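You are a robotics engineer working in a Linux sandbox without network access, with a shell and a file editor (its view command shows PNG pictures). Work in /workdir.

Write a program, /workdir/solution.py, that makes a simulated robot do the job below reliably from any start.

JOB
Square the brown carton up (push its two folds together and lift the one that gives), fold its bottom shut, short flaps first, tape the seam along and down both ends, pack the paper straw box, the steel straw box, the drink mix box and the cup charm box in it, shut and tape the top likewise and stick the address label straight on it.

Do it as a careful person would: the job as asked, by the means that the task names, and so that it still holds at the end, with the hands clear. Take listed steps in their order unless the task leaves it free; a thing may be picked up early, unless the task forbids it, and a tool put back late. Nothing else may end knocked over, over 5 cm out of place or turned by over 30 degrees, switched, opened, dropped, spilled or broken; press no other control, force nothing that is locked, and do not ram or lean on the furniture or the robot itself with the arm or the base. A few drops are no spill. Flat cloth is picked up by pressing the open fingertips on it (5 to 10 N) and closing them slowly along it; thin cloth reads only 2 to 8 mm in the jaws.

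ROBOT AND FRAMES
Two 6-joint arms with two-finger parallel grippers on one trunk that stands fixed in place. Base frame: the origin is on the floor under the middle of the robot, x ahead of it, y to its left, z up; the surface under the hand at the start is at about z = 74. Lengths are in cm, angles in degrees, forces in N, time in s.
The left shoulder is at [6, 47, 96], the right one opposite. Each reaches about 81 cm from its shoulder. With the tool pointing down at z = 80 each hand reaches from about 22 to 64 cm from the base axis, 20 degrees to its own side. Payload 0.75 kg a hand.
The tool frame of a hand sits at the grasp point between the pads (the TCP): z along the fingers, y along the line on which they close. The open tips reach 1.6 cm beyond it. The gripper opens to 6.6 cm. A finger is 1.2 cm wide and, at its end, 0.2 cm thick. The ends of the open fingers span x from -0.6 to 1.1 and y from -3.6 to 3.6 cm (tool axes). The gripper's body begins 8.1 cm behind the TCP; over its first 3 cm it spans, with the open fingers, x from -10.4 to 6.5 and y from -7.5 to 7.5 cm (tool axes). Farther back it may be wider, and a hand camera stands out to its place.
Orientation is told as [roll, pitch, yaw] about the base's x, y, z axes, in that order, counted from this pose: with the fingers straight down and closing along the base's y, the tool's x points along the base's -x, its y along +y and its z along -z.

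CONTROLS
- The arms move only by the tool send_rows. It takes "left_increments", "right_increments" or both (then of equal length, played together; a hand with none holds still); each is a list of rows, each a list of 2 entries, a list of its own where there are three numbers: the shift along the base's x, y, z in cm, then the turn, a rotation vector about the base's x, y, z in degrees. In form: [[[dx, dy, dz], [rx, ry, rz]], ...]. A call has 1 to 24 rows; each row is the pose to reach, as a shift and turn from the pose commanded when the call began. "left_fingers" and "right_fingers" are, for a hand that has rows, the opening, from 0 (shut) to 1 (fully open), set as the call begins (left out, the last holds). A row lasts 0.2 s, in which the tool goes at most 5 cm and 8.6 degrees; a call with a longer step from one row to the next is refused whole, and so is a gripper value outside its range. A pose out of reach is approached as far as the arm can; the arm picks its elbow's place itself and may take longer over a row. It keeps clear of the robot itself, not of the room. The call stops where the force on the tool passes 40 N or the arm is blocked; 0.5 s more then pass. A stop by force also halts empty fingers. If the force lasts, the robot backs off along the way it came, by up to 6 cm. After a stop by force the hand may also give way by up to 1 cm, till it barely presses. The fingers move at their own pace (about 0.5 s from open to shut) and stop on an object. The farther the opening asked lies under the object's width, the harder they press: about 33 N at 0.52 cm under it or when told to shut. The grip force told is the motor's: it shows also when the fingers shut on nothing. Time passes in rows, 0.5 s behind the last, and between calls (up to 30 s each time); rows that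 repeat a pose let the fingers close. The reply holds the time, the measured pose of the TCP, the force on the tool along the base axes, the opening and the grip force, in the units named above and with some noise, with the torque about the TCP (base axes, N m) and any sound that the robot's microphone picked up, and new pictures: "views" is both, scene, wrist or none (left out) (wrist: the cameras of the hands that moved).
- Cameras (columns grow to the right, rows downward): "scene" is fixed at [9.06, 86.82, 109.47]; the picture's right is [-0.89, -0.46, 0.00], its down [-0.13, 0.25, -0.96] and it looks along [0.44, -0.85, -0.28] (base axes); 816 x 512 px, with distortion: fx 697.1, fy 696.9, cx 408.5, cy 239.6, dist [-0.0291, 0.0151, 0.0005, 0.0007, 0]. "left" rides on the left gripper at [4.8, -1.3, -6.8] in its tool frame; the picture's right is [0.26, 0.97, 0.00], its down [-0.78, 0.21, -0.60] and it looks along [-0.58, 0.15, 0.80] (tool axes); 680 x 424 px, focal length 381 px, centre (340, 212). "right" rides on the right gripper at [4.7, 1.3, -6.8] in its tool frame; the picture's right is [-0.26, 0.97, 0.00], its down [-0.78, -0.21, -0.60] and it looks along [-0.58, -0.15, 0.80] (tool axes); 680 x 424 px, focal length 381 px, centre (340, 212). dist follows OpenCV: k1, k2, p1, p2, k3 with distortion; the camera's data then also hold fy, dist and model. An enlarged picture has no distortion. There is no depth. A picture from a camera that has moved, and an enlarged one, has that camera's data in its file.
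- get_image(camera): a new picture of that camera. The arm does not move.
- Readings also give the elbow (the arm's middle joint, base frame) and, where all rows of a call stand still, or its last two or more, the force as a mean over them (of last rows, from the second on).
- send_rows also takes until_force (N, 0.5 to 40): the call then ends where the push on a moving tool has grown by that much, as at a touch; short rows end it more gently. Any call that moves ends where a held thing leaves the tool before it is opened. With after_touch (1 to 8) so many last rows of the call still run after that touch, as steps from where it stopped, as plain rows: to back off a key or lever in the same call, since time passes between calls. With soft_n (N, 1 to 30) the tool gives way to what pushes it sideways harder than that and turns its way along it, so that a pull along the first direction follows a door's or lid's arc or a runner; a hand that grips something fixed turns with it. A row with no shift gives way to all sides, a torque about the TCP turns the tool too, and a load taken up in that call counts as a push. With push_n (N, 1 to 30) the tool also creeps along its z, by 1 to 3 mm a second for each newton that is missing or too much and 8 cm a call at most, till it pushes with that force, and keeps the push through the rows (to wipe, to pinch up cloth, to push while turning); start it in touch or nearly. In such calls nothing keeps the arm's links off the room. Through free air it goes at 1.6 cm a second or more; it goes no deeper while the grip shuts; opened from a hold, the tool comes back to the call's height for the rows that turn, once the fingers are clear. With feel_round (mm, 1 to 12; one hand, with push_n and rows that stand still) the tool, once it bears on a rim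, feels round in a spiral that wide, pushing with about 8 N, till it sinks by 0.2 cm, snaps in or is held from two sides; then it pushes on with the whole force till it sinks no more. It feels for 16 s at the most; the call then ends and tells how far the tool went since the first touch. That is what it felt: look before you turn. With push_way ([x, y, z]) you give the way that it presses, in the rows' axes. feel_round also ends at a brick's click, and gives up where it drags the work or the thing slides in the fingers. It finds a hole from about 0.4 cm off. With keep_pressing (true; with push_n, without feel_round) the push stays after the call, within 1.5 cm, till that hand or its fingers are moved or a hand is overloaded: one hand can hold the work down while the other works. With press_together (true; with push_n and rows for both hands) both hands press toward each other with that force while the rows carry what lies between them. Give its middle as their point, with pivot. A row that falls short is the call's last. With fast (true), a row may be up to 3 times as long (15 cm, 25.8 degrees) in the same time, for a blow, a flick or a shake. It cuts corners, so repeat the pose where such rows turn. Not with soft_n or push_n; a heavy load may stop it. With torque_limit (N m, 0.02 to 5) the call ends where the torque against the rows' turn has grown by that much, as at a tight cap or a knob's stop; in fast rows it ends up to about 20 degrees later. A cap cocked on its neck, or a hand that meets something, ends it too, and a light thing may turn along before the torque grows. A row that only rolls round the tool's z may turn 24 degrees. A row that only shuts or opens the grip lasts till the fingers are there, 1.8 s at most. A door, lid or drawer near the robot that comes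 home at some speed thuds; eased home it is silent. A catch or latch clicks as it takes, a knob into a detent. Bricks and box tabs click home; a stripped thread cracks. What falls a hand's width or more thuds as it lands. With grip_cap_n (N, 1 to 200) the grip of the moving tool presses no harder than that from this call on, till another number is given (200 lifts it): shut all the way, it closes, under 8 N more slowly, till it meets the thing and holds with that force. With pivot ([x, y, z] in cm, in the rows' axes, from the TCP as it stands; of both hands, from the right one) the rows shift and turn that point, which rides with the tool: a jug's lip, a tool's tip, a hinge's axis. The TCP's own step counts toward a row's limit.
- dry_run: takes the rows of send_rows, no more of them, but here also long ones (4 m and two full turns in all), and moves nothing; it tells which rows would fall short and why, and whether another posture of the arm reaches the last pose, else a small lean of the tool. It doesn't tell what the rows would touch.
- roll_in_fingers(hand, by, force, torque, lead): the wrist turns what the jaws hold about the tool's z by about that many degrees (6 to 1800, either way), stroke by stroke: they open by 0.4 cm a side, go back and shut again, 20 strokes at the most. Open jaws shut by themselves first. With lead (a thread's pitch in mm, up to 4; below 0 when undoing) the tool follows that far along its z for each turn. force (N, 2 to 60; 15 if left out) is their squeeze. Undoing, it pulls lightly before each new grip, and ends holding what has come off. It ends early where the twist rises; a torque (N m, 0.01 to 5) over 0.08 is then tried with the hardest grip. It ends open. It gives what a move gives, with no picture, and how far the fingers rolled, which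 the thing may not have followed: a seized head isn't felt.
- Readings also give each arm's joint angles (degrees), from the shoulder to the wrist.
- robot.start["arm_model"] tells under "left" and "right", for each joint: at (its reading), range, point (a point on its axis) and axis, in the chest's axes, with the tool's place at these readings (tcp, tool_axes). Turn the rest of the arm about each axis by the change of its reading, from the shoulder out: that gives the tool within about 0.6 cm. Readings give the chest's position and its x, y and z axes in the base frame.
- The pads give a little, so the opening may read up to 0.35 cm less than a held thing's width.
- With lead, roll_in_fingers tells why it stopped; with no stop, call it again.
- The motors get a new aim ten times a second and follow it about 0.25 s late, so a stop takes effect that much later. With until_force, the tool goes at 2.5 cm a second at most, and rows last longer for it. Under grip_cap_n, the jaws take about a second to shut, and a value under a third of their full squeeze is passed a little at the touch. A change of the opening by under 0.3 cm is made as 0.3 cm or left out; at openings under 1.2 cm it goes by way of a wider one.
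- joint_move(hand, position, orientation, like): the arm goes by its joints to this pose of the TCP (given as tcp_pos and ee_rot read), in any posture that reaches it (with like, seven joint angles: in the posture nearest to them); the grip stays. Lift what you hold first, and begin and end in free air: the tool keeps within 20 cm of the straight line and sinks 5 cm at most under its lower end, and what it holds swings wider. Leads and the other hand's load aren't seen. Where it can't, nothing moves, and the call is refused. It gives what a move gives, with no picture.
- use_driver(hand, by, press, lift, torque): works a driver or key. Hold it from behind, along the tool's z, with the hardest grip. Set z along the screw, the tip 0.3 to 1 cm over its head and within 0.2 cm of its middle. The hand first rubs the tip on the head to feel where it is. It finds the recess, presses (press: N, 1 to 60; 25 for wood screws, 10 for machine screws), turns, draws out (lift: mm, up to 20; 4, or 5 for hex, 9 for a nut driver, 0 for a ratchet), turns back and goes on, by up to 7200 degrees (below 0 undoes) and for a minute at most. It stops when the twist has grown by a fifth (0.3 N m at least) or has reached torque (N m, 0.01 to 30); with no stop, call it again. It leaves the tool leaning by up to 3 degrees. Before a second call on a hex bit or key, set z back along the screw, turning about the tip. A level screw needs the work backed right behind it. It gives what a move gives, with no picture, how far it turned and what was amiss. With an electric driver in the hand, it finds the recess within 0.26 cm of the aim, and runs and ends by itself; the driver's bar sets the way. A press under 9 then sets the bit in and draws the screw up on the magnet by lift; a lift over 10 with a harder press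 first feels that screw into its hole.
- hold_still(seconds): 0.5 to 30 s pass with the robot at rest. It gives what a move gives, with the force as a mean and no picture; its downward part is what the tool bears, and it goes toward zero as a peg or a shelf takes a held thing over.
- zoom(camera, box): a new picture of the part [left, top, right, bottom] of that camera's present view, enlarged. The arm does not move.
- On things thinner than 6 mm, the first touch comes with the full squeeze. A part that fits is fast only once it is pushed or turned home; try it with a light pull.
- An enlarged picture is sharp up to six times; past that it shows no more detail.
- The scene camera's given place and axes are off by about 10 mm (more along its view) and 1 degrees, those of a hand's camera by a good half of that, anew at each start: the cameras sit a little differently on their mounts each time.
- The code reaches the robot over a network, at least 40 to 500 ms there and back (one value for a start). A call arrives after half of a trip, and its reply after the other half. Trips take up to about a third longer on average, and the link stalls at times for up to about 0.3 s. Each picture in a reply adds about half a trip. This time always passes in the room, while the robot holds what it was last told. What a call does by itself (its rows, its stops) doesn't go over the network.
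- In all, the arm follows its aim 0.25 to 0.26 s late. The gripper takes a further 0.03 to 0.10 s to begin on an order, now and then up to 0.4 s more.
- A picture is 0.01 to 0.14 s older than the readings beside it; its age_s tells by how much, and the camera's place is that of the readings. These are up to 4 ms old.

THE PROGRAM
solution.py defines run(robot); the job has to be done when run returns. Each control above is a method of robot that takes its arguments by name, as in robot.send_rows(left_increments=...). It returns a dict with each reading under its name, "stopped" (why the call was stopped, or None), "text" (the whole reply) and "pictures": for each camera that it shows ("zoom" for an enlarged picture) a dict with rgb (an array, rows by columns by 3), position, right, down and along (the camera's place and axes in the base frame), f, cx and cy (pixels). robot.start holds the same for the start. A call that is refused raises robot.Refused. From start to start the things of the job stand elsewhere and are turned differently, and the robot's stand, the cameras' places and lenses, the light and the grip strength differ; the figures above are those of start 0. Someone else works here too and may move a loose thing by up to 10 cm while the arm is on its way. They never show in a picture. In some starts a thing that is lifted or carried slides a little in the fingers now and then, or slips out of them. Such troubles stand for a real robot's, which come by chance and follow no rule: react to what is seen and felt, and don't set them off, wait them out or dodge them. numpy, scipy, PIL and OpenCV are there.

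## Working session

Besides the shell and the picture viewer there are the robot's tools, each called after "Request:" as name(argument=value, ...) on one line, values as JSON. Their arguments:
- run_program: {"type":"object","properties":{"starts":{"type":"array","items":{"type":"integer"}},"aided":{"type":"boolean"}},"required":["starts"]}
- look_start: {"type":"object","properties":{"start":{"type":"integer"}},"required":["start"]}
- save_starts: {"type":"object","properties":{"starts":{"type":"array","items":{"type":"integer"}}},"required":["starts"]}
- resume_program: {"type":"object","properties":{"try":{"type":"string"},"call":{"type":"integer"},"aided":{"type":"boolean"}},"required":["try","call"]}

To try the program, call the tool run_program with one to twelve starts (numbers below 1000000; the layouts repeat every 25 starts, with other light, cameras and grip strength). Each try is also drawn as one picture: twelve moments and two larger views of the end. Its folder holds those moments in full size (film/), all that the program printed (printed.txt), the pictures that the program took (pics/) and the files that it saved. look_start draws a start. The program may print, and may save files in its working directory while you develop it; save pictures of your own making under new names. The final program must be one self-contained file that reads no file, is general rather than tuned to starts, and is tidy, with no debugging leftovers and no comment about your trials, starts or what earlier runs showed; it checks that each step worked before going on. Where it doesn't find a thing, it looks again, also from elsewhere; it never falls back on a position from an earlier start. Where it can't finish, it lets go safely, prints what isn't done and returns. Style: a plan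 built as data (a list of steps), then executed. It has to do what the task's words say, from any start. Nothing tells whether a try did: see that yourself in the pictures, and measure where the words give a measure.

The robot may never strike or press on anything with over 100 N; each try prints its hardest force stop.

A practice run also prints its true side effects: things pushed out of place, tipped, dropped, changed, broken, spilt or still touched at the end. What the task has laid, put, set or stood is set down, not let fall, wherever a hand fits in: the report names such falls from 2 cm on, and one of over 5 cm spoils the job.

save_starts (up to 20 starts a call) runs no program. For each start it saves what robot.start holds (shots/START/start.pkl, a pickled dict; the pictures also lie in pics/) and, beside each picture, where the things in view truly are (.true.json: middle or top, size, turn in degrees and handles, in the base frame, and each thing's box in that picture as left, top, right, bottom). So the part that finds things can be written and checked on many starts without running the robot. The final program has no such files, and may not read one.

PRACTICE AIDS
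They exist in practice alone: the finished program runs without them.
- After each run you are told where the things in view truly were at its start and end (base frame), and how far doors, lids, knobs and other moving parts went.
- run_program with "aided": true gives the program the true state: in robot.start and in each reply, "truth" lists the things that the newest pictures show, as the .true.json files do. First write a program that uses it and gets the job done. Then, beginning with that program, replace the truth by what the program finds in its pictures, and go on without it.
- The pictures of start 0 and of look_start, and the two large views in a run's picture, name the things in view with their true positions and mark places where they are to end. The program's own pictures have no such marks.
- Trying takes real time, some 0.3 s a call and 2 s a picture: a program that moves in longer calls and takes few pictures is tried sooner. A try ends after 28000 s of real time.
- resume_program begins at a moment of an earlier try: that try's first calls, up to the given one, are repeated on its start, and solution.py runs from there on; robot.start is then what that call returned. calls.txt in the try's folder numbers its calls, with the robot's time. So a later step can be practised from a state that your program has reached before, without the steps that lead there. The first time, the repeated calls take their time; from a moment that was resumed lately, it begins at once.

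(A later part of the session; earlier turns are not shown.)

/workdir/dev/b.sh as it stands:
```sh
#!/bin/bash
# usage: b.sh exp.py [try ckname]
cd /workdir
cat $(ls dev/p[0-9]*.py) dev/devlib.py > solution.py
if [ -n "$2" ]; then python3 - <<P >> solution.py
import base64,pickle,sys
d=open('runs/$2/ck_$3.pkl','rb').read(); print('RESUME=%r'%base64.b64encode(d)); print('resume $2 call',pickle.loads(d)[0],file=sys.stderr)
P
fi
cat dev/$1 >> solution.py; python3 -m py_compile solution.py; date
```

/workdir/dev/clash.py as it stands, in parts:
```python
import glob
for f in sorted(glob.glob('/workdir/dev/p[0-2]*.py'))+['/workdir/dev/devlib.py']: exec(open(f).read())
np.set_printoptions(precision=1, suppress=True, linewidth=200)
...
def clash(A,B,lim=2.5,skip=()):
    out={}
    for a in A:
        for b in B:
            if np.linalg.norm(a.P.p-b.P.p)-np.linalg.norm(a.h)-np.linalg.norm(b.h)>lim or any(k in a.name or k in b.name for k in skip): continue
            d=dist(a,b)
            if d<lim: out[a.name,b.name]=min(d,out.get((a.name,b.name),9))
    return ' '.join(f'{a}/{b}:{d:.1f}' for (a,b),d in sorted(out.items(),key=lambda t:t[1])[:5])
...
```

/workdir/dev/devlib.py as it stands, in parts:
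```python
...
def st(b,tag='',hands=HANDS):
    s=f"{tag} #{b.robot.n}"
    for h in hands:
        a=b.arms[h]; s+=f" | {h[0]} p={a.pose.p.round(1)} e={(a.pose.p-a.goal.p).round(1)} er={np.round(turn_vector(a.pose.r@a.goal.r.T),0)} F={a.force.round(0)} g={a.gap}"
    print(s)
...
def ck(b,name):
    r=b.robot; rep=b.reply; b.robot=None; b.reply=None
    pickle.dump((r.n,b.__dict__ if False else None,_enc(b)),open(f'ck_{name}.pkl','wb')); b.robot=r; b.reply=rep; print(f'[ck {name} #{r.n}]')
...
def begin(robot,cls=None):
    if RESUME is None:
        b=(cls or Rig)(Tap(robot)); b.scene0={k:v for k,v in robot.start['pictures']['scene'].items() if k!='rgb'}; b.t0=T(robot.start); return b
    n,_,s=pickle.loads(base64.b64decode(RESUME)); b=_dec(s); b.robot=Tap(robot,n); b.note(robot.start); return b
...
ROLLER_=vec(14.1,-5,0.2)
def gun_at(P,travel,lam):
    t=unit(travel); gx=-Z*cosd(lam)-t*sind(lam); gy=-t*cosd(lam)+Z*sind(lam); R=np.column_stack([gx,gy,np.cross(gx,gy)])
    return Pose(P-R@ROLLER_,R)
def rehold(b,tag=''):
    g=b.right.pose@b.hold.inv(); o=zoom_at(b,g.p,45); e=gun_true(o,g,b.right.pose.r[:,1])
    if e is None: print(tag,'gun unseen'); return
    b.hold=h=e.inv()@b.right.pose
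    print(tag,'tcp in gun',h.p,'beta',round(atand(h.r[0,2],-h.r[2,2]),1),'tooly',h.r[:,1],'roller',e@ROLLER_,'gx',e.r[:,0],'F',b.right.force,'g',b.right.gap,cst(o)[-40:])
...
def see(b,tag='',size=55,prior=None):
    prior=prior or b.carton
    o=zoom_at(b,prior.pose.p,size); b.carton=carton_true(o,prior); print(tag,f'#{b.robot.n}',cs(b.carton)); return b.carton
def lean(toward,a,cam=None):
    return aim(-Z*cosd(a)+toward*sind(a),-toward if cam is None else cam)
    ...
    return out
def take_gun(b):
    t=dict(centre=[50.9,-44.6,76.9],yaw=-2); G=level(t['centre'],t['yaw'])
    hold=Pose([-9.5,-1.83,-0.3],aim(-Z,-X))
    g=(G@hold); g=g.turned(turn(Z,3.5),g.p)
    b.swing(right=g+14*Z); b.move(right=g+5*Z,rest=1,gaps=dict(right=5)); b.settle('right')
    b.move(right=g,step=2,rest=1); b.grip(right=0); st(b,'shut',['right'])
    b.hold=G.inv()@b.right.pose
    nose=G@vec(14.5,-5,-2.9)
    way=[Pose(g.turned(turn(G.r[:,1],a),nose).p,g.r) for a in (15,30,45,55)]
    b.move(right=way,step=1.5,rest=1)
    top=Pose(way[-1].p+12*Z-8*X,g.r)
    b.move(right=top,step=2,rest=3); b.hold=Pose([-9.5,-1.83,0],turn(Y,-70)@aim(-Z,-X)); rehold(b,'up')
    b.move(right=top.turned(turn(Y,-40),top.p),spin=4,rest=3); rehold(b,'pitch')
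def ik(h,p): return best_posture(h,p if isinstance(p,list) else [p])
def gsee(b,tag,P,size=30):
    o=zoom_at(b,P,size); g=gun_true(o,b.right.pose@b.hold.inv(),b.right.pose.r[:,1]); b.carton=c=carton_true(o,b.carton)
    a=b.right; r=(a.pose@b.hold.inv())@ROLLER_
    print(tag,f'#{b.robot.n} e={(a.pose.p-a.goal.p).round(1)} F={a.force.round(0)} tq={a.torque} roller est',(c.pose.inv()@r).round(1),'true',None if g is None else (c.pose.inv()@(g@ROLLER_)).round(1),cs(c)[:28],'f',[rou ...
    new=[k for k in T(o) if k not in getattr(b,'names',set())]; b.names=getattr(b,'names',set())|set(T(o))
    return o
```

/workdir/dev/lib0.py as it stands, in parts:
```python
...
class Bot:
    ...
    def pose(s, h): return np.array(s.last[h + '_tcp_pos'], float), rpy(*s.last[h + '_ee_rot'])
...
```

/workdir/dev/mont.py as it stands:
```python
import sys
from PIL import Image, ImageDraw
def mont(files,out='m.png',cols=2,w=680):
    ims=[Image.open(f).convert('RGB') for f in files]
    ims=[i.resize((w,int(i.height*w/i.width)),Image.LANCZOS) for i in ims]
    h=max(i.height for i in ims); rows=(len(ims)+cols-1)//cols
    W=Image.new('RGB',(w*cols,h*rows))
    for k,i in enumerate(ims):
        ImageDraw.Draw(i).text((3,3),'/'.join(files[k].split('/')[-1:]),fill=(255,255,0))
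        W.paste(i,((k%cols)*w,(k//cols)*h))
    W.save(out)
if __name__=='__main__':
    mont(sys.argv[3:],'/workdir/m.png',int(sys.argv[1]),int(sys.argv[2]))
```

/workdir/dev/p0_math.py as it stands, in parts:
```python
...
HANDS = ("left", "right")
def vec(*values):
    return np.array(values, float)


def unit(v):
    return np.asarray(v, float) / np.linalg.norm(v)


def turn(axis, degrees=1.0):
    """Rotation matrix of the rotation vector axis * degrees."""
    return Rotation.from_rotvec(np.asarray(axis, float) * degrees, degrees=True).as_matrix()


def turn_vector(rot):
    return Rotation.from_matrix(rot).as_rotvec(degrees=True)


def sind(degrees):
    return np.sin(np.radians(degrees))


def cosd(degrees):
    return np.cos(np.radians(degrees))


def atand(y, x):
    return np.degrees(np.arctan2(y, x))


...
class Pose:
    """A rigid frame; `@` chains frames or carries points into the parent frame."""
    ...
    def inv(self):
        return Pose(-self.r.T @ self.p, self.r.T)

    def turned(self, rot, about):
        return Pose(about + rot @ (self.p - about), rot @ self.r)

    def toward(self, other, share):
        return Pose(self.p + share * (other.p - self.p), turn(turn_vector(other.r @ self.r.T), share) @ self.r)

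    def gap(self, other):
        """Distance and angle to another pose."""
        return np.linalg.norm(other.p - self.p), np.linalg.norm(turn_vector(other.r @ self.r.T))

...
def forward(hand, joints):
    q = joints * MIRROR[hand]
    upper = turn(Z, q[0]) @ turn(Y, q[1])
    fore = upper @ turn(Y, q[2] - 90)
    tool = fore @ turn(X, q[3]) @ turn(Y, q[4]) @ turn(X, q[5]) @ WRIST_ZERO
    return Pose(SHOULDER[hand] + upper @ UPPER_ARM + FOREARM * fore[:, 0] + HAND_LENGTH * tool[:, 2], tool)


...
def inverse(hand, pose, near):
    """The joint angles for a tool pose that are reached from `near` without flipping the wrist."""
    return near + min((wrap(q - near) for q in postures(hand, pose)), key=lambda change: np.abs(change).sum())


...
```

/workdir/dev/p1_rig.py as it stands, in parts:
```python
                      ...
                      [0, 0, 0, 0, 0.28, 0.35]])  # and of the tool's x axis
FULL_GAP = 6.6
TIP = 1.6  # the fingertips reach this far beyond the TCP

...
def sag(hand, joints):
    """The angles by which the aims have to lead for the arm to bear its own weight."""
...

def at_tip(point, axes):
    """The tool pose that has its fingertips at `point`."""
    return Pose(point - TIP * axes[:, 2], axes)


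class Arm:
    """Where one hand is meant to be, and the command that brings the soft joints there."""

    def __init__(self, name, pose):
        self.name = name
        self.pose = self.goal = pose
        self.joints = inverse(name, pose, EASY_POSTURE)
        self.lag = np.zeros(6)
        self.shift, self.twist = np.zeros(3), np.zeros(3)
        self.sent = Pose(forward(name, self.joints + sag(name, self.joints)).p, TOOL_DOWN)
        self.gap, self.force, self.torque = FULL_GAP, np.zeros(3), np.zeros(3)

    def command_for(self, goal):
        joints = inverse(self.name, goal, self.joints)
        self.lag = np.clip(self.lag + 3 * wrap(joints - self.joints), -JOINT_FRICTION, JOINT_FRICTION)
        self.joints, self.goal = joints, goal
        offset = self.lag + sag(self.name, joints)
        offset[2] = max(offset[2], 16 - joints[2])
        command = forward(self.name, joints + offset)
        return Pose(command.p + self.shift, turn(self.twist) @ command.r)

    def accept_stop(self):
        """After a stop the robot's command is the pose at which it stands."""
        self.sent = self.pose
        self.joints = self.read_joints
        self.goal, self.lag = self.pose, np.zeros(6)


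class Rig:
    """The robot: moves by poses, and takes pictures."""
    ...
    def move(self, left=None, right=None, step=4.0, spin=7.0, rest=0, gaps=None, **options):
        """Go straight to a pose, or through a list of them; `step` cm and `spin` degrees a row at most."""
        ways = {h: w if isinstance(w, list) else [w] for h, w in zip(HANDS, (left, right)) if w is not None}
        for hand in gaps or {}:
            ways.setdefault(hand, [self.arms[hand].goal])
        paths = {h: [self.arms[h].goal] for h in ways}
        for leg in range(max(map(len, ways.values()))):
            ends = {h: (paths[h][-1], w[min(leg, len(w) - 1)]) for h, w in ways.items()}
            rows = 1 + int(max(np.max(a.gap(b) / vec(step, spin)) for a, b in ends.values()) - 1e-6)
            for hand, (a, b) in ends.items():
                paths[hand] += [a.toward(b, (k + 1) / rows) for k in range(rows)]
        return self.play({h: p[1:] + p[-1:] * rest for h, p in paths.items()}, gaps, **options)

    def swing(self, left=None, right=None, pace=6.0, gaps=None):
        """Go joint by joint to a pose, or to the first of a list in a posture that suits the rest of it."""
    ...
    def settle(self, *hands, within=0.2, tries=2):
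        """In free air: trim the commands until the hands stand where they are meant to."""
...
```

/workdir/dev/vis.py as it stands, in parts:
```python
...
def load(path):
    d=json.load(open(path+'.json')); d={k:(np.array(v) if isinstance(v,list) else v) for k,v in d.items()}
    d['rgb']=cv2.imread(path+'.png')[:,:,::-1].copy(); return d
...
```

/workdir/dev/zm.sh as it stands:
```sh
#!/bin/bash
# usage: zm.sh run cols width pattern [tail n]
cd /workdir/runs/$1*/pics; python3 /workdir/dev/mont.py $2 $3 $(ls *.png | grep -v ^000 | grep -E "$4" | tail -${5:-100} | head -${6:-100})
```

```bash
cd /workdir; cat >> dev/devlib.py <<'E'
LOG=[]
def logging(b):
    old=Rig.play
    def play(s,*a,**k):
        r=old(s,*a,**k)
        if not r:
            for h,m in s.arms.items(): LOG.append((h,inverse(h,m.sent,m.read_joints),m.read_joints.copy(),m.force.copy(),m.torque.copy()))
            pickle.dump(LOG,open('log.pkl','wb'))
        return r
    Rig.play=play
E
cat > dev/e20.py <<'E'
def run(robot):
    b=begin(robot); c=b.carton; ex,ey,_=c.pose.r.T; logging(b)
    def G(x,z,lam,y=0): return gun_at(c.pose@vec(x,y,-z),-ex,lam)@b.hold
    W=10.86+1.25; TOP=4.98+1.25
    b.move(right=[G(-7,TOP+1.5,30,-.4),G(-12,TOP+9,40)],step=1,rest=1)
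    b.move(right=G(-25,TOP+8,50),step=3,rest=2)
    b.move(left=b.left.pose+vec(0,0,1),step=1,rest=2); b.move(left=b.left.goal+vec(0,0,4),step=1,rest=2)
    push=lambda y,up=0: at_tip(vec(39.5,y,84+up),lean(-Y,42))
    y0=c.pose.p[1]+10.86
    b.move(left=[push(y0+4,12),push(y0+2)],rest=2); b.settle('left')
    b.move(left=push(-16+10.86),step=1,rest=2); c=see(b,'pushed',45); ex,ey,_=c.pose.r.T
    b.move(left=[push(-16+14),push(-16+14,14)],rest=2,gaps=dict(left=0)); ck(b,'pushed')
    d=-ex*sind(25)+ey*cosd(25)
    holder=lambda z: at_tip(c.pose@vec(4,-5.5,-4.98-z),lean(d,47)@turn(Z,30))
    print(ik('left',holder(0)))
    b.swing(left=[holder(5),holder(0)]); b.settle('left')
    for z in (0,-1,-2,-3,-4):
        b.move(left=holder(z),step=1,rest=3); st(b,z,['left'])
    c=see(b,'held',45)
    for v in (vec(1,0,0),vec(-1,0,0),vec(0,2,0),vec(0,-2,0)):
        b.move(left=holder(-4)+v,step=1,rest=3); st(b,v,['left'])
    b.move(left=holder(3),step=1,rest=3); st(b,'up',['left'])
    for v in np.random.default_rng(0).normal(size=(14,6)):
        b.move(right=Pose(G(-15,TOP+8,40).p+v[:3]*2,turn(v[3:],6)@G(-15,TOP+8,40).r),left=Pose(holder(9).p+v[:3]*1.5,turn(v[3:],5)@holder(0).r),rest=3)
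E
dev/b.sh e20.py 042_start0 tacked
```

```text
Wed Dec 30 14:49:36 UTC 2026resume 042_start0 call 129
```

Request:
resume_program(try="042_start0", call=129, aided=true)

```text
start 0: the program ran to its end; ended at 300 s after 38 calls; force stops 0; side effects: parcel gun is still touched; picture: runs/045_start0/film.png
truly, at the start (base frame, cm): brown carton middle [49.2, 4.8, 74.2], turned -95.0 degrees; paper straw box middle [52.5, 44.5, 76.0], turned -4.0 degrees; brown carton inside top [45.0, 5.1, 81.3], turned -95.0 degrees; steel straw box middle [52.0, 37.3, 75.6], turned -4.0 degrees; drink mix box middle [56.7, 29.6, 76.2], turned -4.0 degrees; cup charm box middle [46.3, 30.3, 75.9], turned -4.0 degrees; address label middle [59.3, -26.8, 81.5], turned -80.0 degrees; brown carton back bottom flap middle [39.7, -8.4, 75.1], turned to 0.0 degrees (shut 90.0, open 0.0); brown carton right bottom flap middle [39.8, -12.0, 74.4], turned to -0.0 degrees (shut 90.0, open 0.0); brown carton front bottom flap middle [40.8, 5.5, 74.2], turned to 0.0 degrees (shut 90.0, open 0.0); brown carton left bottom flap middle [41.5, 9.0, 74.8], turned to 0.0 degrees (shut 90.0, open 0.0); white goods tray middle [52.0, 37.2, 74.6], turned -94.0 degrees; brown carton back wall middle [48.0, -9.1, 75.1], turned to 178.0 degrees (shut 90.0, open 0.0); brown carton left wall middle [49.5, 8.3, 74.8], turned to 2.0 degrees (shut 90.0, open 0.0); brown carton back top flap middle [56.4, -9.9, 75.1], turned to 0.0 degrees (shut 90.0, open 0.0); brown carton front top flap middle [57.5, 4.1, 74.2], turned to 0.0 degrees (shut 90.0, open 0.0)
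truly, at the end (base frame, cm): brown carton middle [32.8, -16.2, 85.9], turned -88.0 degrees; paper straw box middle [52.5, 44.5, 76.0], turned -4.0 degrees; brown carton inside top [40.0, -16.0, 90.1], turned -88.0 degrees; steel straw box middle [52.0, 37.3, 75.6], turned -4.0 degrees; drink mix box middle [56.7, 29.6, 76.2], turned -4.0 degrees; cup charm box middle [46.3, 30.3, 75.9], turned -4.0 degrees; address label middle [59.3, -26.8, 81.5], turned -80.0 degrees; brown carton left bottom flap middle [39.7, -9.2, 90.3], turned to 89.7 degrees (shut 90.0, open 0.0); brown carton front bottom flap middle [36.4, -16.1, 90.7], turned to 90.0 degrees (shut 90.0, open 0.0); red tape gun middle [41.4, -32.9, 114.2], turned 82.0 degrees; brown carton back bottom flap middle [43.6, -16.5, 90.7], turned to 89.9 degrees (shut 90.0, open 0.0); brown carton left wall middle [39.7, -5.6, 85.9], turned to 87.3 degrees (shut 90.0, open 0.0); brown carton back wall middle [47.2, -16.4, 85.9], turned to 92.7 degrees (shut 90.0, open 0.0); brown carton left top flap middle [39.7, -5.6, 77.9], turned to 0.0 degrees (shut 90.0, open 0.0); brown carton right wall middle [40.3, -27.0, 85.9], turned to 87.3 degrees (shut 90.0, open 0.0); brown carton front top flap middle [32.9, -16.2, 77.5], turned to 2.0 degrees (shut 90.0, open 0.0)
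truly, parts that move: brown carton back bottom flap turns from 90 (shut) to 0 (open) degrees: 0 at the start, 0 to 90.1 on the way, 89.9 at the end; brown carton right bottom flap turns from 90 (shut) to 0 (open) degrees: -0 at the start, -0 to 90 on the way, 89.7 at the end; brown carton front bottom flap turns from 90 (shut) to 0 (open) degrees: 0 at the start, 0 to 90.4 on the way, 90 at the end; brown carton left bottom flap turns from 90 (shut) to 0 (open) degrees: 0 at the start, 0 to 90 on the way, 89.7 at the end; brown carton back wall turns from 90 (shut) to 0 (open) degrees: 178 at the start, 92.7 to 178 on the way, 92.7 at the end; brown carton left wall turns from 90 (shut) to 0 (open) degrees: 2 at the start, 2 to 87.3 on the way, 87.3 at the end; brown carton back top flap turns from 90 (shut) to 0 (open) degrees: 0 at the start, 0 to 1.9 on the way, 1.5 at the end; brown carton front top flap turns from 90 (shut) to 0 (open) degrees: 0 at the start, -0.4 to 4.1 on the way, 2 at the end
   >> #130 heard: snap
pushed #137 p=[ 40.1 -16.3  85.9] ex=[-0.02  1.    0.  ] ez=[-0.  0. -1.] open=87 bot(f,l,b,r)=[90, 90, 90, 90] top=[1, 0, 2, -1] err=0.1
[ck pushed #138]
(array([ 75.12,  46.07,  57.33, -45.72,  53.08,  42.27]), np.float64(23.93286486483077))
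0 #143 | l p=[ 33.6 -12.1  92.8] e=[ 0.1 -0.2  0.8] er=[-1. -1. -0.] F=[-0. -2.  6.] g=0.0
-1 #144 | l p=[ 33.7 -12.3  92.7] e=[ 0.3 -0.4  1.8] er=[-2. -1. -1.] F=[ 0. -2. 10.] g=0.0
-2 #145 | l p=[ 33.9 -12.6  92.7] e=[ 0.4 -0.7  2.8] er=[-3. -2. -1.] F=[ 0. -3. 14.] g=0.0
-3 #146 | l p=[ 34.  -12.7  92.7] e=[ 0.5 -0.8  3.8] er=[-3. -3. -1.] F=[ 0. -4. 18.] g=0.0
-4 #147 | l p=[ 34.  -12.9  92.7] e=[ 0.6 -1.   4.7] er=[-4. -3. -1.] F=[-3.  5. 22.] g=0.0
held #148 p=[ 40.2 -16.3  85.9] ex=[-0.03  1.   -0.  ] ez=[ 0. -0. -1.] open=87 bot(f,l,b,r)=[90, 90, 90, 90] top=[0, 0, 2, -1] err=0.1
[1. 0. 0.] #149 | l p=[ 34.6 -13.4  92.7] e=[ 0.1 -1.4  4.7] er=[-4. -3. -2.] F=[-6. 12. 18.] g=0.0
[-1.  0.  0.] #150 | l p=[ 33.5 -12.8  92.7] e=[ 1.  -0.8  4.8] er=[-4. -3. -0.] F=[ 4. -9. 16.] g=0.0
[0. 2. 0.] #151 | l p=[ 33.4 -11.4  92.7] e=[-0.1 -1.4  4.7] er=[-4. -3. -2.] F=[  1. -10.  16.] g=0.0
[ 0. -2.  0.] #152 | l p=[ 34.6 -14.7  92.7] e=[ 1.1 -0.7  4.8] er=[-4. -3. -0.] F=[-2. 13. 17.] g=0.0
up #153 | l p=[ 33.4 -12.   94.7] e=[-0.  -0.  -0.2] er=[ 0.  0. -0.] F=[  4. -18.  -2.] g=0.0
```

```bash
cd /workdir; cat > dev/fitk.py <<'E'
import sys,pickle
exec(open('dev/clash.py').read())
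np.set_printoptions(precision=3)
L=[]
for f in sys.argv[1:]: L+=pickle.load(open(f,'rb'))
def jac(h,q):
    P=forward(h,q); return np.array([np.r_[(forward(h,q+s*.01).p-P.p)/100,np.radians(turn_vector(forward(h,q+s*.01).r@P.r.T))]/np.radians(.01) for s in np.eye(6)])
for h in HANDS:
    R=[l for l in L if l[0]==h]
    tau=np.array([jac(h,l[2])@np.r_[l[3],l[4]] for l in R]); d=np.array([l[2]+sag(h,l[2])-l[1] for l in R])
    for j in range(6):
        A=np.c_[tau[:,j],np.ones(len(R))]; s=np.linalg.lstsq(A,d[:,j],rcond=None)[0]
        print(h,j,'deg/Nm',s,'res',np.std(d[:,j]-A@s).round(3),'tau range',tau[:,j].min().round(2),tau[:,j].max().round(2))
E
python3 dev/fitk.py runs/045_start0/log.pkl
```

```text
left 0 deg/Nm [ 0.086 -0.   ] res 0.298 tau range -2.46 2.71
left 1 deg/Nm [ 0.245 -0.145] res 0.681 tau range -13.86 3.18
left 2 deg/Nm [ 0.201 -0.266] res 0.339 tau range -8.31 3.45
left 3 deg/Nm [0.909 0.274] res 0.35 tau range -2.28 1.05
left 4 deg/Nm [-0.019  0.066] res 0.296 tau range -4.47 3.75
left 5 deg/Nm [ 2.255 -0.345] res 0.328 tau range -0.18 0.12
right 0 deg/Nm [-0.028 -0.015] res 0.178 tau range -1.58 1.37
right 1 deg/Nm [ 0.369 -0.567] res 0.35 tau range 0.58 2.8
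right 2 deg/Nm [ 0.201 -0.048] res 0.192 tau range -1.97 3.75
right 3 deg/Nm [ 0.26  -0.767] res 0.25 tau range -2.0 -0.37
right 4 deg/Nm [-0.032  0.238] res 0.175 tau range -2.49 2.4
right 5 deg/Nm [1.66  0.065] res 0.131 tau range -0.32 0.13
```

```bash
cd /workdir; cat >> dev/fitk.py <<'E'
R=[l for l in L if l[0]=='left']
for i,l in enumerate(R[7:18]): print(i,(l[2]+sag('left',l[2])-l[1]).round(2),(jac('left',l[2])@np.r_[l[3],l[4]]).round(2),l[3])
E
python3 dev/fitk.py runs/045_start0/log.pkl | tail -11
cat > dev/e21.py <<'E'
def run(robot):
    b=begin(robot); c=b.carton; ex,ey,_=c.pose.r.T
    def G(x,z,lam,y=0): return gun_at(c.pose@vec(x,y,-z),-ex,lam)@b.hold
    W=10.86+1.25; TOP=4.98+1.25
    d=-ex*sind(25)+ey*cosd(25)
    holder=lambda z: at_tip(c.pose@vec(4,-5.5,-4.98-z),lean(d,47)@turn(Z,30))
    b.swing(left=[holder(5),holder(0)]); b.settle('left')
    b.move(left=holder(-3)+vec(-.4,.7,0),step=1,rest=1); st(b,'held',['left'])
    b.move(right=[G(-5,TOP+4,40),G(W+1,TOP+1.5,20),G(W+2,1,12)],step=2,spin=4,rest=1); b.settle('right'); rehold(b,'near')
    b.move(right=G(W+1,1,10),rest=1); b.settle('right'); gsee(b,'near',c.pose@vec(8,0,-5),30)
    ck(b,'wall')
    for p in (1,2,3,4,5):
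        b.move(right=G(W-p,1,10),step=.5,rest=1); gsee(b,p,c.pose@vec(8,0,-5),30)
E
dev/b.sh e21.py 045_start0 pushed
```

```text
0 [-0.16  1.09  0.42  0.39  0.33 -0.92] [-0.18  2.86  1.68 -0.45 -0.1  -0.08] [ 0.78 -0.42 -5.11]
1 [-0.22 -0.71 -0.13  0.07  0.32  0.13] [-2.41  0.83  3.45  0.32  3.13  0.08] [-3.92 17.15 -2.06]
2 [-0.14 -0.43 -0.49  0.54  0.55  0.04] [-1.69  0.58  2.63  0.41  2.42  0.12] [-3.2 13.2 -1.1]
3 [ 0.31  0.95 -0.65  0.39  0.34 -0.56] [ 2.44  1.24 -2.27 -0.01 -3.05 -0.1 ] [  4.  -17.4  -1.6]
4 [ 0.2  -1.31 -0.46 -0.21 -0.23 -0.38] [ 0.44 -3.73 -2.48 -0.64 -0.48 -0.04] [-0.05 -1.65  5.9 ]
5 [ 0.2  -1.85 -0.94 -0.72 -0.17 -0.37] [ 0.22 -6.29 -4.09 -1.23 -0.68 -0.11] [ 0.5  -1.86  9.87]
6 [ 0.19 -2.33 -1.32 -1.22 -0.45 -0.35] [ 0.66 -8.98 -5.87 -1.64 -1.01 -0.09] [ 0.17 -2.87 13.96]
7 [ 0.19 -2.97 -1.61 -1.71 -0.37 -0.23] [  0.96 -11.69  -7.69  -2.13  -1.36  -0.09] [ 0.14 -3.86 18.02]
8 [ 0.19 -3.66 -2.11 -1.49 -0.03 -0.8 ] [  0.12 -13.86  -7.39  -2.21  -0.03  -0.05] [-2.55  4.78 21.78]
9 [ 0.71 -3.35 -1.58 -1.85 -0.29 -0.15] [  0.03 -11.47  -4.74  -1.65   1.09  -0.02] [-5.74 11.67 17.98]
10 [-0.66 -2.27 -2.25 -1.73 -0.26 -0.51] [  0.33 -10.41  -8.11  -2.28  -2.23  -0.05] [ 3.88 -9.24 15.5 ]
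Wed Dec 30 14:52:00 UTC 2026resume 045_start0 call 138
```

Request:
resume_program(try="045_start0", call=138, aided=true)

```text
start 0: the program ran to its end; ended at 277 s after 21 calls; force stops 0; side effects: parcel front bottom is still touched; parcel gun is still touched; picture: runs/046_start0/film.png
truly, at the start (base frame, cm): brown carton middle [49.2, 4.8, 74.2], turned -95.0 degrees; paper straw box middle [52.5, 44.5, 76.0], turned -4.0 degrees; brown carton inside top [45.0, 5.1, 81.3], turned -95.0 degrees; steel straw box middle [52.0, 37.3, 75.6], turned -4.0 degrees; drink mix box middle [56.7, 29.6, 76.2], turned -4.0 degrees; cup charm box middle [46.3, 30.3, 75.9], turned -4.0 degrees; address label middle [59.3, -26.8, 81.5], turned -80.0 degrees; brown carton back bottom flap middle [39.7, -8.4, 75.1], turned to 0.0 degrees (shut 90.0, open 0.0); brown carton right bottom flap middle [39.8, -12.0, 74.4], turned to -0.0 degrees (shut 90.0, open 0.0); brown carton front bottom flap middle [40.8, 5.5, 74.2], turned to 0.0 degrees (shut 90.0, open 0.0); brown carton left bottom flap middle [41.5, 9.0, 74.8], turned to 0.0 degrees (shut 90.0, open 0.0); white goods tray middle [52.0, 37.2, 74.6], turned -94.0 degrees; brown carton back wall middle [48.0, -9.1, 75.1], turned to 178.0 degrees (shut 90.0, open 0.0); brown carton left wall middle [49.5, 8.3, 74.8], turned to 2.0 degrees (shut 90.0, open 0.0); brown carton back top flap middle [56.4, -9.9, 75.1], turned to 0.0 degrees (shut 90.0, open 0.0); brown carton front top flap middle [57.5, 4.1, 74.2], turned to 0.0 degrees (shut 90.0, open 0.0)
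truly, at the end (base frame, cm): brown carton middle [33.0, -16.2, 85.9], turned -88.0 degrees; paper straw box middle [52.5, 44.5, 76.0], turned -4.0 degrees; brown carton inside top [40.2, -16.0, 90.1], turned -88.0 degrees; steel straw box middle [52.0, 37.3, 75.6], turned -4.0 degrees; drink mix box middle [56.7, 29.6, 76.2], turned -4.0 degrees; cup charm box middle [46.3, 30.3, 75.9], turned -4.0 degrees; address label middle [59.3, -26.8, 81.5], turned -80.0 degrees; brown carton front bottom flap middle [36.6, -16.1, 90.7], turned to 90.0 degrees (shut 90.0, open 0.0); brown carton left bottom flap middle [39.8, -9.2, 90.3], turned to 89.7 degrees (shut 90.0, open 0.0); brown carton back bottom flap middle [43.8, -16.5, 90.7], turned to 89.9 degrees (shut 90.0, open 0.0); brown carton left wall middle [39.9, -5.6, 85.9], turned to 87.3 degrees (shut 90.0, open 0.0); red tape gun middle [38.8, -3.8, 102.0], turned 91.0 degrees; brown carton right bottom flap middle [40.5, -23.4, 90.3], turned to 89.7 degrees (shut 90.0, open 0.0); brown carton front top flap middle [33.0, -16.2, 77.5], turned to 0.6 degrees (shut 90.0, open 0.0); brown carton back wall middle [47.4, -16.4, 85.9], turned to 92.7 degrees (shut 90.0, open 0.0); brown carton left top flap middle [39.9, -5.6, 77.9], turned to 0.0 degrees (shut 90.0, open 0.0)
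truly, parts that move: brown carton back bottom flap turns from 90 (shut) to 0 (open) degrees: 0 at the start, 0 to 90.1 on the way, 89.9 at the end; brown carton right bottom flap turns from 90 (shut) to 0 (open) degrees: -0 at the start, -0 to 90 on the way, 89.7 at the end; brown carton front bottom flap turns from 90 (shut) to 0 (open) degrees: 0 at the start, 0 to 90.4 on the way, 90 at the end; brown carton left bottom flap turns from 90 (shut) to 0 (open) degrees: 0 at the start, 0 to 90 on the way, 89.7 at the end; brown carton back wall turns from 90 (shut) to 0 (open) degrees: 178 at the start, 92.7 to 178 on the way, 92.7 at the end; brown carton left wall turns from 90 (shut) to 0 (open) degrees: 2 at the start, 2 to 87.3 on the way, 87.3 at the end; brown carton back top flap turns from 90 (shut) to 0 (open) degrees: 0 at the start, 0 to 1.9 on the way, 1.5 at the end; brown carton front top flap turns from 90 (shut) to 0 (open) degrees: 0 at the start, 0 to 0.9 on the way, 0.6 at the end
held #143 | l p=[ 33.6 -12.2  92.7] e=[ 0.5 -0.9  3.7] er=[-3. -3. -1.] F=[ 2. -5. 21.] g=0.0
near tcp in gun [-11.41  -1.77  -0.21] beta 106.2 tooly [ 0.01  1.   -0.02] roller [39.17 -3.02 86.1 ] gx [-0.02  0.19 -0.98] F [ 2.   2.9 -0.4] g 2.17  C=[33.0, -16.2, 85.9] yaw=-88.0 tilt=90
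near #149 e=[ 0.1 -0.  -0. ] F=[-12. -16. -15.] tq=[-0.01 -0.01 -0.12] roller est [13.2  0.  -1. ] true [13.3 -0.1 -1. ] p=[ 40.2 -16.3  85.9] ex=[-0 f [90, 90, 1, 2]
[ck wall #149]
1 #151 e=[-0.2  0.5 -0.3] F=[13. 20.  6.] tq=[ 0.05 -0.02 -0.21] roller est [11.8 -0.4 -0.7] true [12.2 -0.6 -0.7] p=[ 40.2 -16.3  85.9] ex=[-0 f [90, 90, 1, 2]
2 #153 e=[-0.4  0.7 -0.3] F=[13. 21.  5.] tq=[ 0.35 -0.03 -0.21] roller est [11.2 -0.6 -0.7] true [12.1 -0.7 -0.9] p=[ 40.2 -16.3  85.9] ex=[-0 f [90, 90, 1, 2]
3 #155 e=[-0.6  0.9 -0.3] F=[12. 20.  4.] tq=[ 0.52 -0.03 -0.21] roller est [10.5 -0.9 -0.8] true [12.  -0.7 -0.9] p=[ 40.2 -16.3  85.9] ex=[-0 f [90, 90, 1, 2]
4 #157 e=[-0.8  1.1 -0.3] F=[12. 20.  5.] tq=[ 0.53 -0.01 -0.25] roller est [ 9.8 -1.1 -0.7] true [12.2 -0.6 -1. ] p=[ 40.2 -16.3  85.9] ex=[-0 f [90, 90, 1, 2]
5 #159 e=[-0.9  1.3 -0.3] F=[10. 20.  3.] tq=[ 0.56  0.1  -0.3 ] roller est [ 9.1 -1.2 -0.8] true [12.4 -0.6 -1.2] p=[ 40.2 -16.3  85.9] ex=[-0 f [90, 90, 1, 2]
```

```bash
cd /workdir; dev/zm.sh 046 3 500 "zoom|left" 6
```

```text
(no output)
```

View /workdir/m.png

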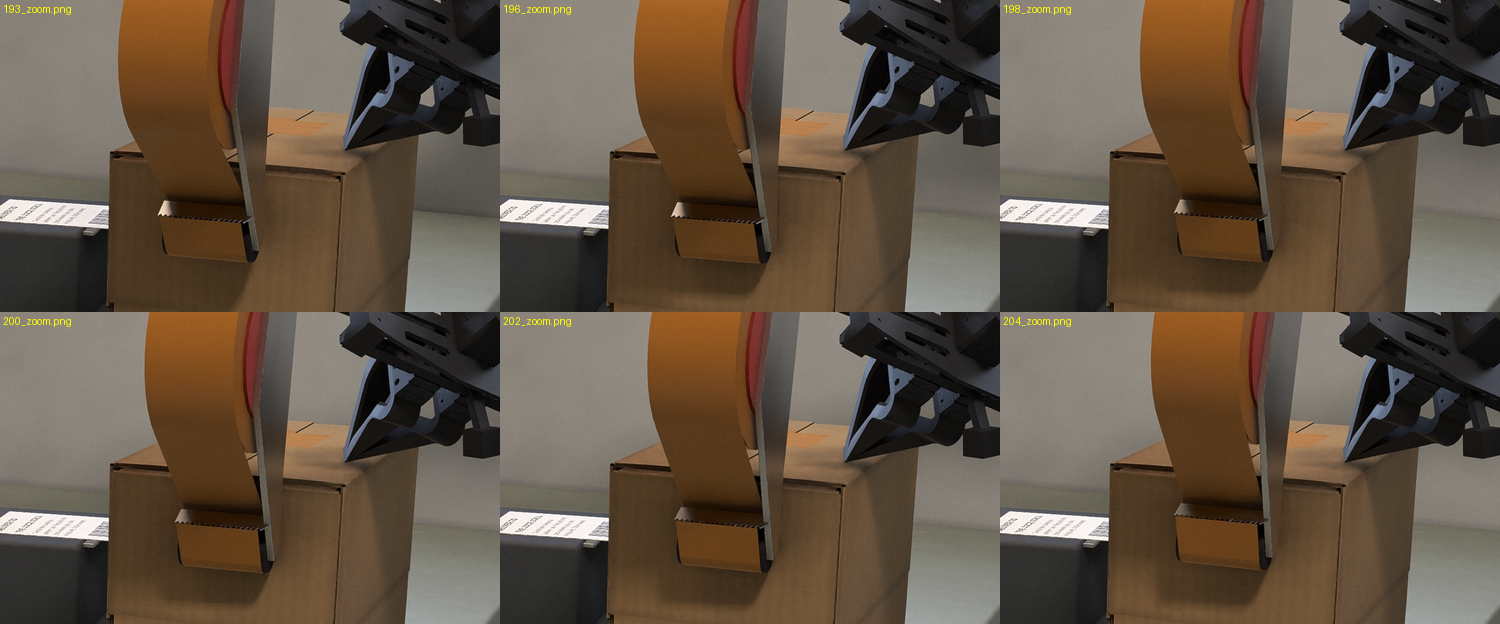

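```bash
cd /workdir
python3 - <<'E'
s=open('/workdir/dev/p1_rig.py').read()
s=s.replace('''FULL_GAP = 6.6
''','''JOINT_GIVE = vec(0.21, 0.21, 0.21, 1.0, 1.0, 1.0)  # degrees per N m
FULL_GAP = 6.6
''')
s=s.replace('''def at_tip(''','''def give(hand, joints, point, force):
    """The angles by which the joints yield to a force on a point of the tool."""
    def place(q):
        return forward(hand, q) @ point

    levers = (np.array([place(joints + step) for step in np.eye(6)]) - place(joints)) / np.radians(1) / 100
    return JOINT_GIVE * (levers @ force)


def at_tip(''')
s=s.replace('''        self.shift, self.twist = np.zeros(3), np.zeros(3)
        self.sent = Pose''','''        self.shift, self.twist = np.zeros(3), np.zeros(3)
        self.load = None  # the point of the tool at which a held thing weighs, and its weight
        self.sent = Pose''')
s=s.replace('''        offset[2] = max''','''        if self.load:
            offset -= give(self.name, joints, self.load[0], -Z * self.load[1])
        if isinstance(goal, Push):
            offset += give(self.name, joints, goal.point, goal.force)
        offset[2] = max''')
s=s.replace('''class Arm:''','''class Push(Pose):
    """A tool pose in which a point of the tool presses with a force."""

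    def __init__(self, pose, force, point=TIP * Z):
        super().__init__(pose.p, pose.r)
        self.force, self.point = np.array(force, float), point


def between(a, b, share):
    """The goal part way from one goal to another."""
    pushes = [goal for goal in (a, b) if isinstance(goal, Push)]
    if not pushes:
        return a.toward(b, share)
    first, last = (getattr(goal, "force", np.zeros(3)) for goal in (a, b))
    return Push(a.toward(b, share), first + share * (last - first), pushes[-1].point)


class Arm:
    load = None''')
s=s.replace('''            rows = 1 + int(max(np.max(a.gap(b) / vec(step, spin)) for a, b in ends.values()) - 1e-6)
            for hand, (a, b) in ends.items():
                paths[hand] += [a.toward(b, (k + 1) / rows) for k in range(rows)]''','''            rows = 1 + int(max(np.max(a.gap(b) / vec(step, spin)) for a, b in ends.values()) - 1e-6)
            rise = max(np.linalg.norm(getattr(b, "force", 0) - getattr(a, "force", 0)) for a, b in ends.values())
            rows = max(rows, int(rise / 4))
            for hand, (a, b) in ends.items():
                paths[hand] += [between(a, b, (k + 1) / rows) for k in range(rows)]''')
s=s.replace('''class Arm:
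    load = None
    """Where one hand is meant to be, and the command that brings the soft joints there."""
''','''class Arm:
    """Where one hand is meant to be, and the command that brings the soft joints there."""

    load = None
''')
open('/workdir/dev/p1_rig.py','w').write(s)
s=open('/workdir/dev/devlib.py').read()
s=s.replace('def take_gun(b):','def take_gun(b,gx=-9.5):').replace('Pose([-9.5,-1.83,-0.3]','Pose([gx,-1.83,-0.3]').replace("b.hold=Pose([-9.5,-1.83,0]","b.right.load=(vec(0,0,10),4.9); b.hold=Pose([gx,-1.83,0]")
s=s.replace("F={a.force.round(0)} tq={a.torque} roller","F={a.force.round(0)} tq={a.torque} g={a.gap} lam={None if g is None else round(atand(g.r[2,1],-g.r[2,0]))} roller")
open('/workdir/dev/devlib.py','w').write(s)
E
cat > dev/e22.py <<'E'
def run(robot):
    b=begin(robot); c=b.carton; ex,ey,_=c.pose.r.T
    take_gun(b,-6.3)
    def G(x,z,lam,y=0): return gun_at(c.pose@vec(x,y,-z),-ex,lam)@b.hold
    W=10.86+1.25; TOP=4.98+1.25
    def holder(z,ln=33,y=6.5): return at_tip(c.pose@vec(y,0,-4.98-z),lean(-ex,ln))
    g=gun_at(vec(38,-32,92),unit(vec(-.4,-1,0)),15)@b.hold; print(ik('right',g))
    b.move(right=[b.right.goal+vec(-4,0,6),g],spin=5,rest=1); rehold(b,'show')
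    b.swing(left=[holder(8),holder(0)],gaps=dict(left=6.6)); b.settle('left')
    b.move(left=[holder(.3),Push(holder(.3),-12*Z)],step=1.5,rest=1); st(b,'held',['left']); c=see(b,'held',45); ex,ey,_=c.pose.r.T
    look=c.pose@vec(-3,0,-6)
    b.move(right=[G(-15,TOP+6,35),G(-1,TOP+3,25)],spin=5,rest=1); b.settle('right'); rehold(b,'near')
    b.move(right=G(0,TOP+1.5,25),rest=1); b.settle('right'); gsee(b,'near',look)
    R=b.hold.inv()@ROLLER_
    b.move(right=[G(0,TOP,25),Push(G(0,TOP-.5,25),-8*Z,R)],step=.5,rest=1); gsee(b,'press',look)
    b.move(right=Push(G(-8,TOP-.5,25),-8*Z,R),step=.5,rest=1); gsee(b,'rolled',look)
    b.move(right=[G(-8,TOP+1.5,25),G(-13,TOP+10,40),G(-25,TOP+8,50)],step=1.5,rest=1)
    b.move(left=[holder(.3),holder(5)],step=1.5,rest=1); c=see(b,'off',45)
    push=lambda y,up=0: at_tip(vec(38.5,y,84+up),lean(-Y,42))
    y0=c.pose.p[1]+10.86
    b.move(left=[push(y0+4,12),push(y0+2)],rest=2); b.settle('left')
    b.move(left=push(-18+10.86),step=1,rest=2); c=see(b,'pushed',45); ex,ey,_=c.pose.r.T
    b.move(left=[push(-18+14),push(-18+14,14)],rest=2,gaps=dict(left=0))
    d=-ex*sind(25)+ey*cosd(25)
    holder=lambda z: at_tip(c.pose@vec(5,-5.5,-4.98-z),lean(d,47)@turn(Z,30))
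    b.swing(left=[holder(5),holder(0)]); b.settle('left')
    b.move(left=[holder(.7),Push(holder(.7),-16*Z)],step=1,rest=1); st(b,'held',['left'])
    b.move(right=[G(-5,TOP+4,40),G(W+1,TOP+1.5,20),G(W+2,1,12)],step=2,spin=4,rest=1); b.settle('right'); rehold(b,'near')
    b.move(right=G(W+1,1,10),rest=1); b.settle('right'); gsee(b,'near',c.pose@vec(8,0,-5),30)
    ck(b,'wall')
    g=G(W,1,10)
    for phi in (0,3,6,9,12):
        p=Push(g.turned(turn(g.r[:,1]*0+(g@b.hold.inv()).r[:,2],-phi),g.p),-ex*phi/3,R); print(ik('right',p),c.pose.inv()@(p@R))
        b.move(right=p,step=.5,spin=1.5,rest=1); gsee(b,phi,c.pose@vec(8,0,-5),30)
E
dev/b.sh e22.py 035_start0 long
```

```text
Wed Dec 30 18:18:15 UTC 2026resume 035_start0 call 95
```

Request:
resume_program(try="035_start0", call=95, aided=true)

```text
start 0: the program ran to its end; ended at 258 s after 58 calls; force stops 0; side effects: parcel front bottom is still touched; parcel gun is still touched; picture: runs/047_start0/film.png
truly, at the start (base frame, cm): brown carton middle [49.2, 4.8, 74.2], turned -95.0 degrees; paper straw box middle [52.5, 44.5, 76.0], turned -4.0 degrees; brown carton inside top [45.0, 5.1, 81.3], turned -95.0 degrees; steel straw box middle [52.0, 37.3, 75.6], turned -4.0 degrees; drink mix box middle [56.7, 29.6, 76.2], turned -4.0 degrees; cup charm box middle [46.3, 30.3, 75.9], turned -4.0 degrees; address label middle [59.3, -26.8, 81.5], turned -80.0 degrees; brown carton back bottom flap middle [39.7, -8.4, 75.1], turned to 0.0 degrees (shut 90.0, open 0.0); brown carton right bottom flap middle [39.8, -12.0, 74.4], turned to -0.0 degrees (shut 90.0, open 0.0); brown carton front bottom flap middle [40.8, 5.5, 74.2], turned to 0.0 degrees (shut 90.0, open 0.0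); brown carton left bottom flap middle [41.5, 9.0, 74.8], turned to 0.0 degrees (shut 90.0, open 0.0); white goods tray middle [52.0, 37.2, 74.6], turned -94.0 degrees; brown carton back wall middle [48.0, -9.1, 75.1], turned to 178.0 degrees (shut 90.0, open 0.0); brown carton left wall middle [49.5, 8.3, 74.8], turned to 2.0 degrees (shut 90.0, open 0.0); brown carton back top flap middle [56.4, -9.9, 75.1], turned to 0.0 degrees (shut 90.0, open 0.0); brown carton front top flap middle [57.5, 4.1, 74.2], turned to 0.0 degrees (shut 90.0, open 0.0)
truly, at the end (base frame, cm): brown carton middle [36.2, -17.5, 85.9], turned -69.0 degrees; paper straw box middle [52.5, 44.5, 76.0], turned -4.0 degrees; brown carton inside top [42.9, -14.9, 90.1], turned -69.0 degrees; steel straw box middle [52.0, 37.3, 75.6], turned -4.0 degrees; drink mix box middle [56.7, 29.6, 76.2], turned -4.0 degrees; cup charm box middle [46.3, 30.3, 75.9], turned -4.0 degrees; address label middle [59.3, -26.8, 81.5], turned -80.0 degrees; brown carton front bottom flap middle [39.5, -16.2, 90.7], turned to 90.4 degrees (shut 90.0, open 0.0); brown carton left bottom flap middle [40.3, -8.7, 90.3], turned to 90.0 degrees (shut 90.0, open 0.0); red tape gun middle [37.8, -16.4, 106.6], turned 47.0 degrees; brown carton left wall middle [39.2, -5.3, 85.9], turned to 87.2 degrees (shut 90.0, open 0.0); brown carton back bottom flap middle [47.1, -14.0, 92.7], turned to 55.0 degrees (shut 90.0, open 0.0); brown carton right bottom flap middle [45.7, -21.8, 90.3], turned to 90.0 degrees (shut 90.0, open 0.0); brown carton front top flap middle [35.9, -17.6, 77.5], turned to -4.0 degrees (shut 90.0, open 0.0); brown carton left top flap middle [39.2, -5.3, 77.9], turned to 0.0 degrees (shut 90.0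, open 0.0); brown carton back wall middle [49.8, -13.0, 85.9], turned to 92.8 degrees (shut 90.0, open 0.0)
truly, parts that move: brown carton back bottom flap turns from 90 (shut) to 0 (open) degrees: 0 at the start, -1.5 to 89.8 on the way, 55 at the end; brown carton right bottom flap turns from 90 (shut) to 0 (open) degrees: -0 at the start, -0 to 131.8 on the way, 90 at the end; brown carton front bottom flap turns from 90 (shut) to 0 (open) degrees: 0 at the start, -1.5 to 90.4 on the way, 90.4 at the end; brown carton left bottom flap turns from 90 (shut) to 0 (open) degrees: 0 at the start, 0 to 133.3 on the way, 90 at the end; brown carton back wall turns from 90 (shut) to 0 (open) degrees: 178 at the start, 45 to 178 on the way, 92.8 at the end; brown carton left wall turns from 90 (shut) to 0 (open) degrees: 2 at the start, 2 to 135 on the way, 87.2 at the end; brown carton back top flap turns from 90 (shut) to 0 (open) degrees: 0 at the start, -1.6 to 1.2 on the way, -0.7 at the end; brown carton front top flap turns from 90 (shut) to 0 (open) degrees: 0 at the start, -4 to 3.4 on the way, -4 at the end
   -0.04] ez=[ 0.   -0.04 -1.  ] open=90 bot(f,l,b,r)=[53, 87, 52, 89] top=[2, 0, -1, -1] err=0.1
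held #135 | l p=[ 32.9 -12.6  92.9] e=[ 0.  -0.1  0.1] er=[-0. -1.  0.] F=[ 1. -4. 19.] g=0.0
   >> #136 right hand out of reach, approached as far as the arm can: row 10 (row 10: joint 5 at its end (1 is at the shoulder); short by 2.0 cm and 2.0 degrees)
near tcp in gun [-7.03 -1.76 -0.24] beta 56.6 tooly [-0.01  1.   -0.04] roller [ 41.87 -16.86  92.31] gx [ 0.13  0.27 -0.95] F [2.7 0.4 8.7] g 2.17  C=[35.6, -17.7, 85.9] yaw=-69.0 tilt=90
   >> #140 right hand out of reach, approached as far as the arm can: row 1 (row 1: joint 5 at its end (1 is at the shoulder); short by 0.9 cm and 5.0 degrees)
near #143 e=[ -0.4 -14.3   5. ] F=[-8. -6.  3.] tq=[-0.1  -0.11 -0.16] g=2.17 lam=17 roller est [-0.8 -1.9 -6.2] true [-0.9 -1.  -6.5] p=[ 42.5 -15.5  85.9] ex=[-0 f [90, 61, 1, -1]
[ck wall #143]
(array([ 41.41,  52.54,  11.23,  36.99, 132.46,  54.8 ]), np.float64(-6.459116068595222)) [12.88 -1.92 -1.04]
   >> #144 right hand out of reach, approached as far as the arm can: row 1 (row 1: joint 5 at its end (1 is at the shoulder); short by 0.8 cm and 0.0 degrees)
0 #145 e=[ -0.4 -13.3   4.9] F=[-12.  -7.  -1.] tq=[-0.05 -0.17 -0.26] g=2.17 lam=17 roller est [-0.8 -1.9 -6.2] true [-0.9 -1.  -6.5] p=[ 42.5 -15.5  85.9] ex=[-0 f [90, 61, 1, -1]
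(array([ 42.07,  52.66,  11.23,  35.27, 134.15,  55.73]), np.float64(-8.145799534265734)) [11.76 -1.92 -0.96]
3 #147 e=[ -1.3 -13.2   4.8] F=[ 7.  4. 18.] tq=[0.59 0.15 0.08] g=2.17 lam=16 roller est [-1.2 -2.6 -6.1] true [-0.9 -0.9 -6.5] p=[ 42.5 -15.5  85.9] ex=[-0 f [90, 60, 1, -1]
(array([ 42.72,  52.83,  11.23,  33.56, 135.84,  56.61]), np.float64(-9.839011187193478)) [10.64 -1.92 -0.94]
6 #149 e=[ -1.8 -13.4   4.7] F=[ 4.  5. 20.] tq=[0.71 0.13 0.08] g=2.21 lam=17 roller est [-1.7 -3.2 -5.9] true [-0.8 -0.8 -6.6] p=[ 42.5 -15.5  85.9] ex=[-0 f [90, 58, 1, -1]
(array([ 43.36,  53.02,  11.23,  31.87, 137.54,  57.46]), np.float64(-11.537796829775289)) [ 9.52 -1.92 -0.98]
9 #151 e=[ -2.3 -13.5   4.4] F=[ 2.  4. 18.] tq=[0.97 0.08 0.18] g=2.23 lam=16 roller est [-2.3 -3.9 -5.6] true [-1.2 -0.6 -6.6] p=[ 42.6 -15.4  85.9] ex=[-0 f [90, 57, 0, -1]
(array([ 43.98,  53.26,  11.23,  30.17, 139.24,  58.26]), np.float64(-13.241276588111077)) [ 8.4  -1.92 -1.07]
12 #153 e=[ -2.7 -13.9   4.1] F=[ 2.  5. 18.] tq=[0.81 0.29 0.24] g=2.31 lam=16 roller est [-3.3 -5.  -5.3] true [-1.4 -0.4 -6.7] p=[ 43.  -15.3  85.9] ex=[-0 f [90, 55, -4, -1]
```

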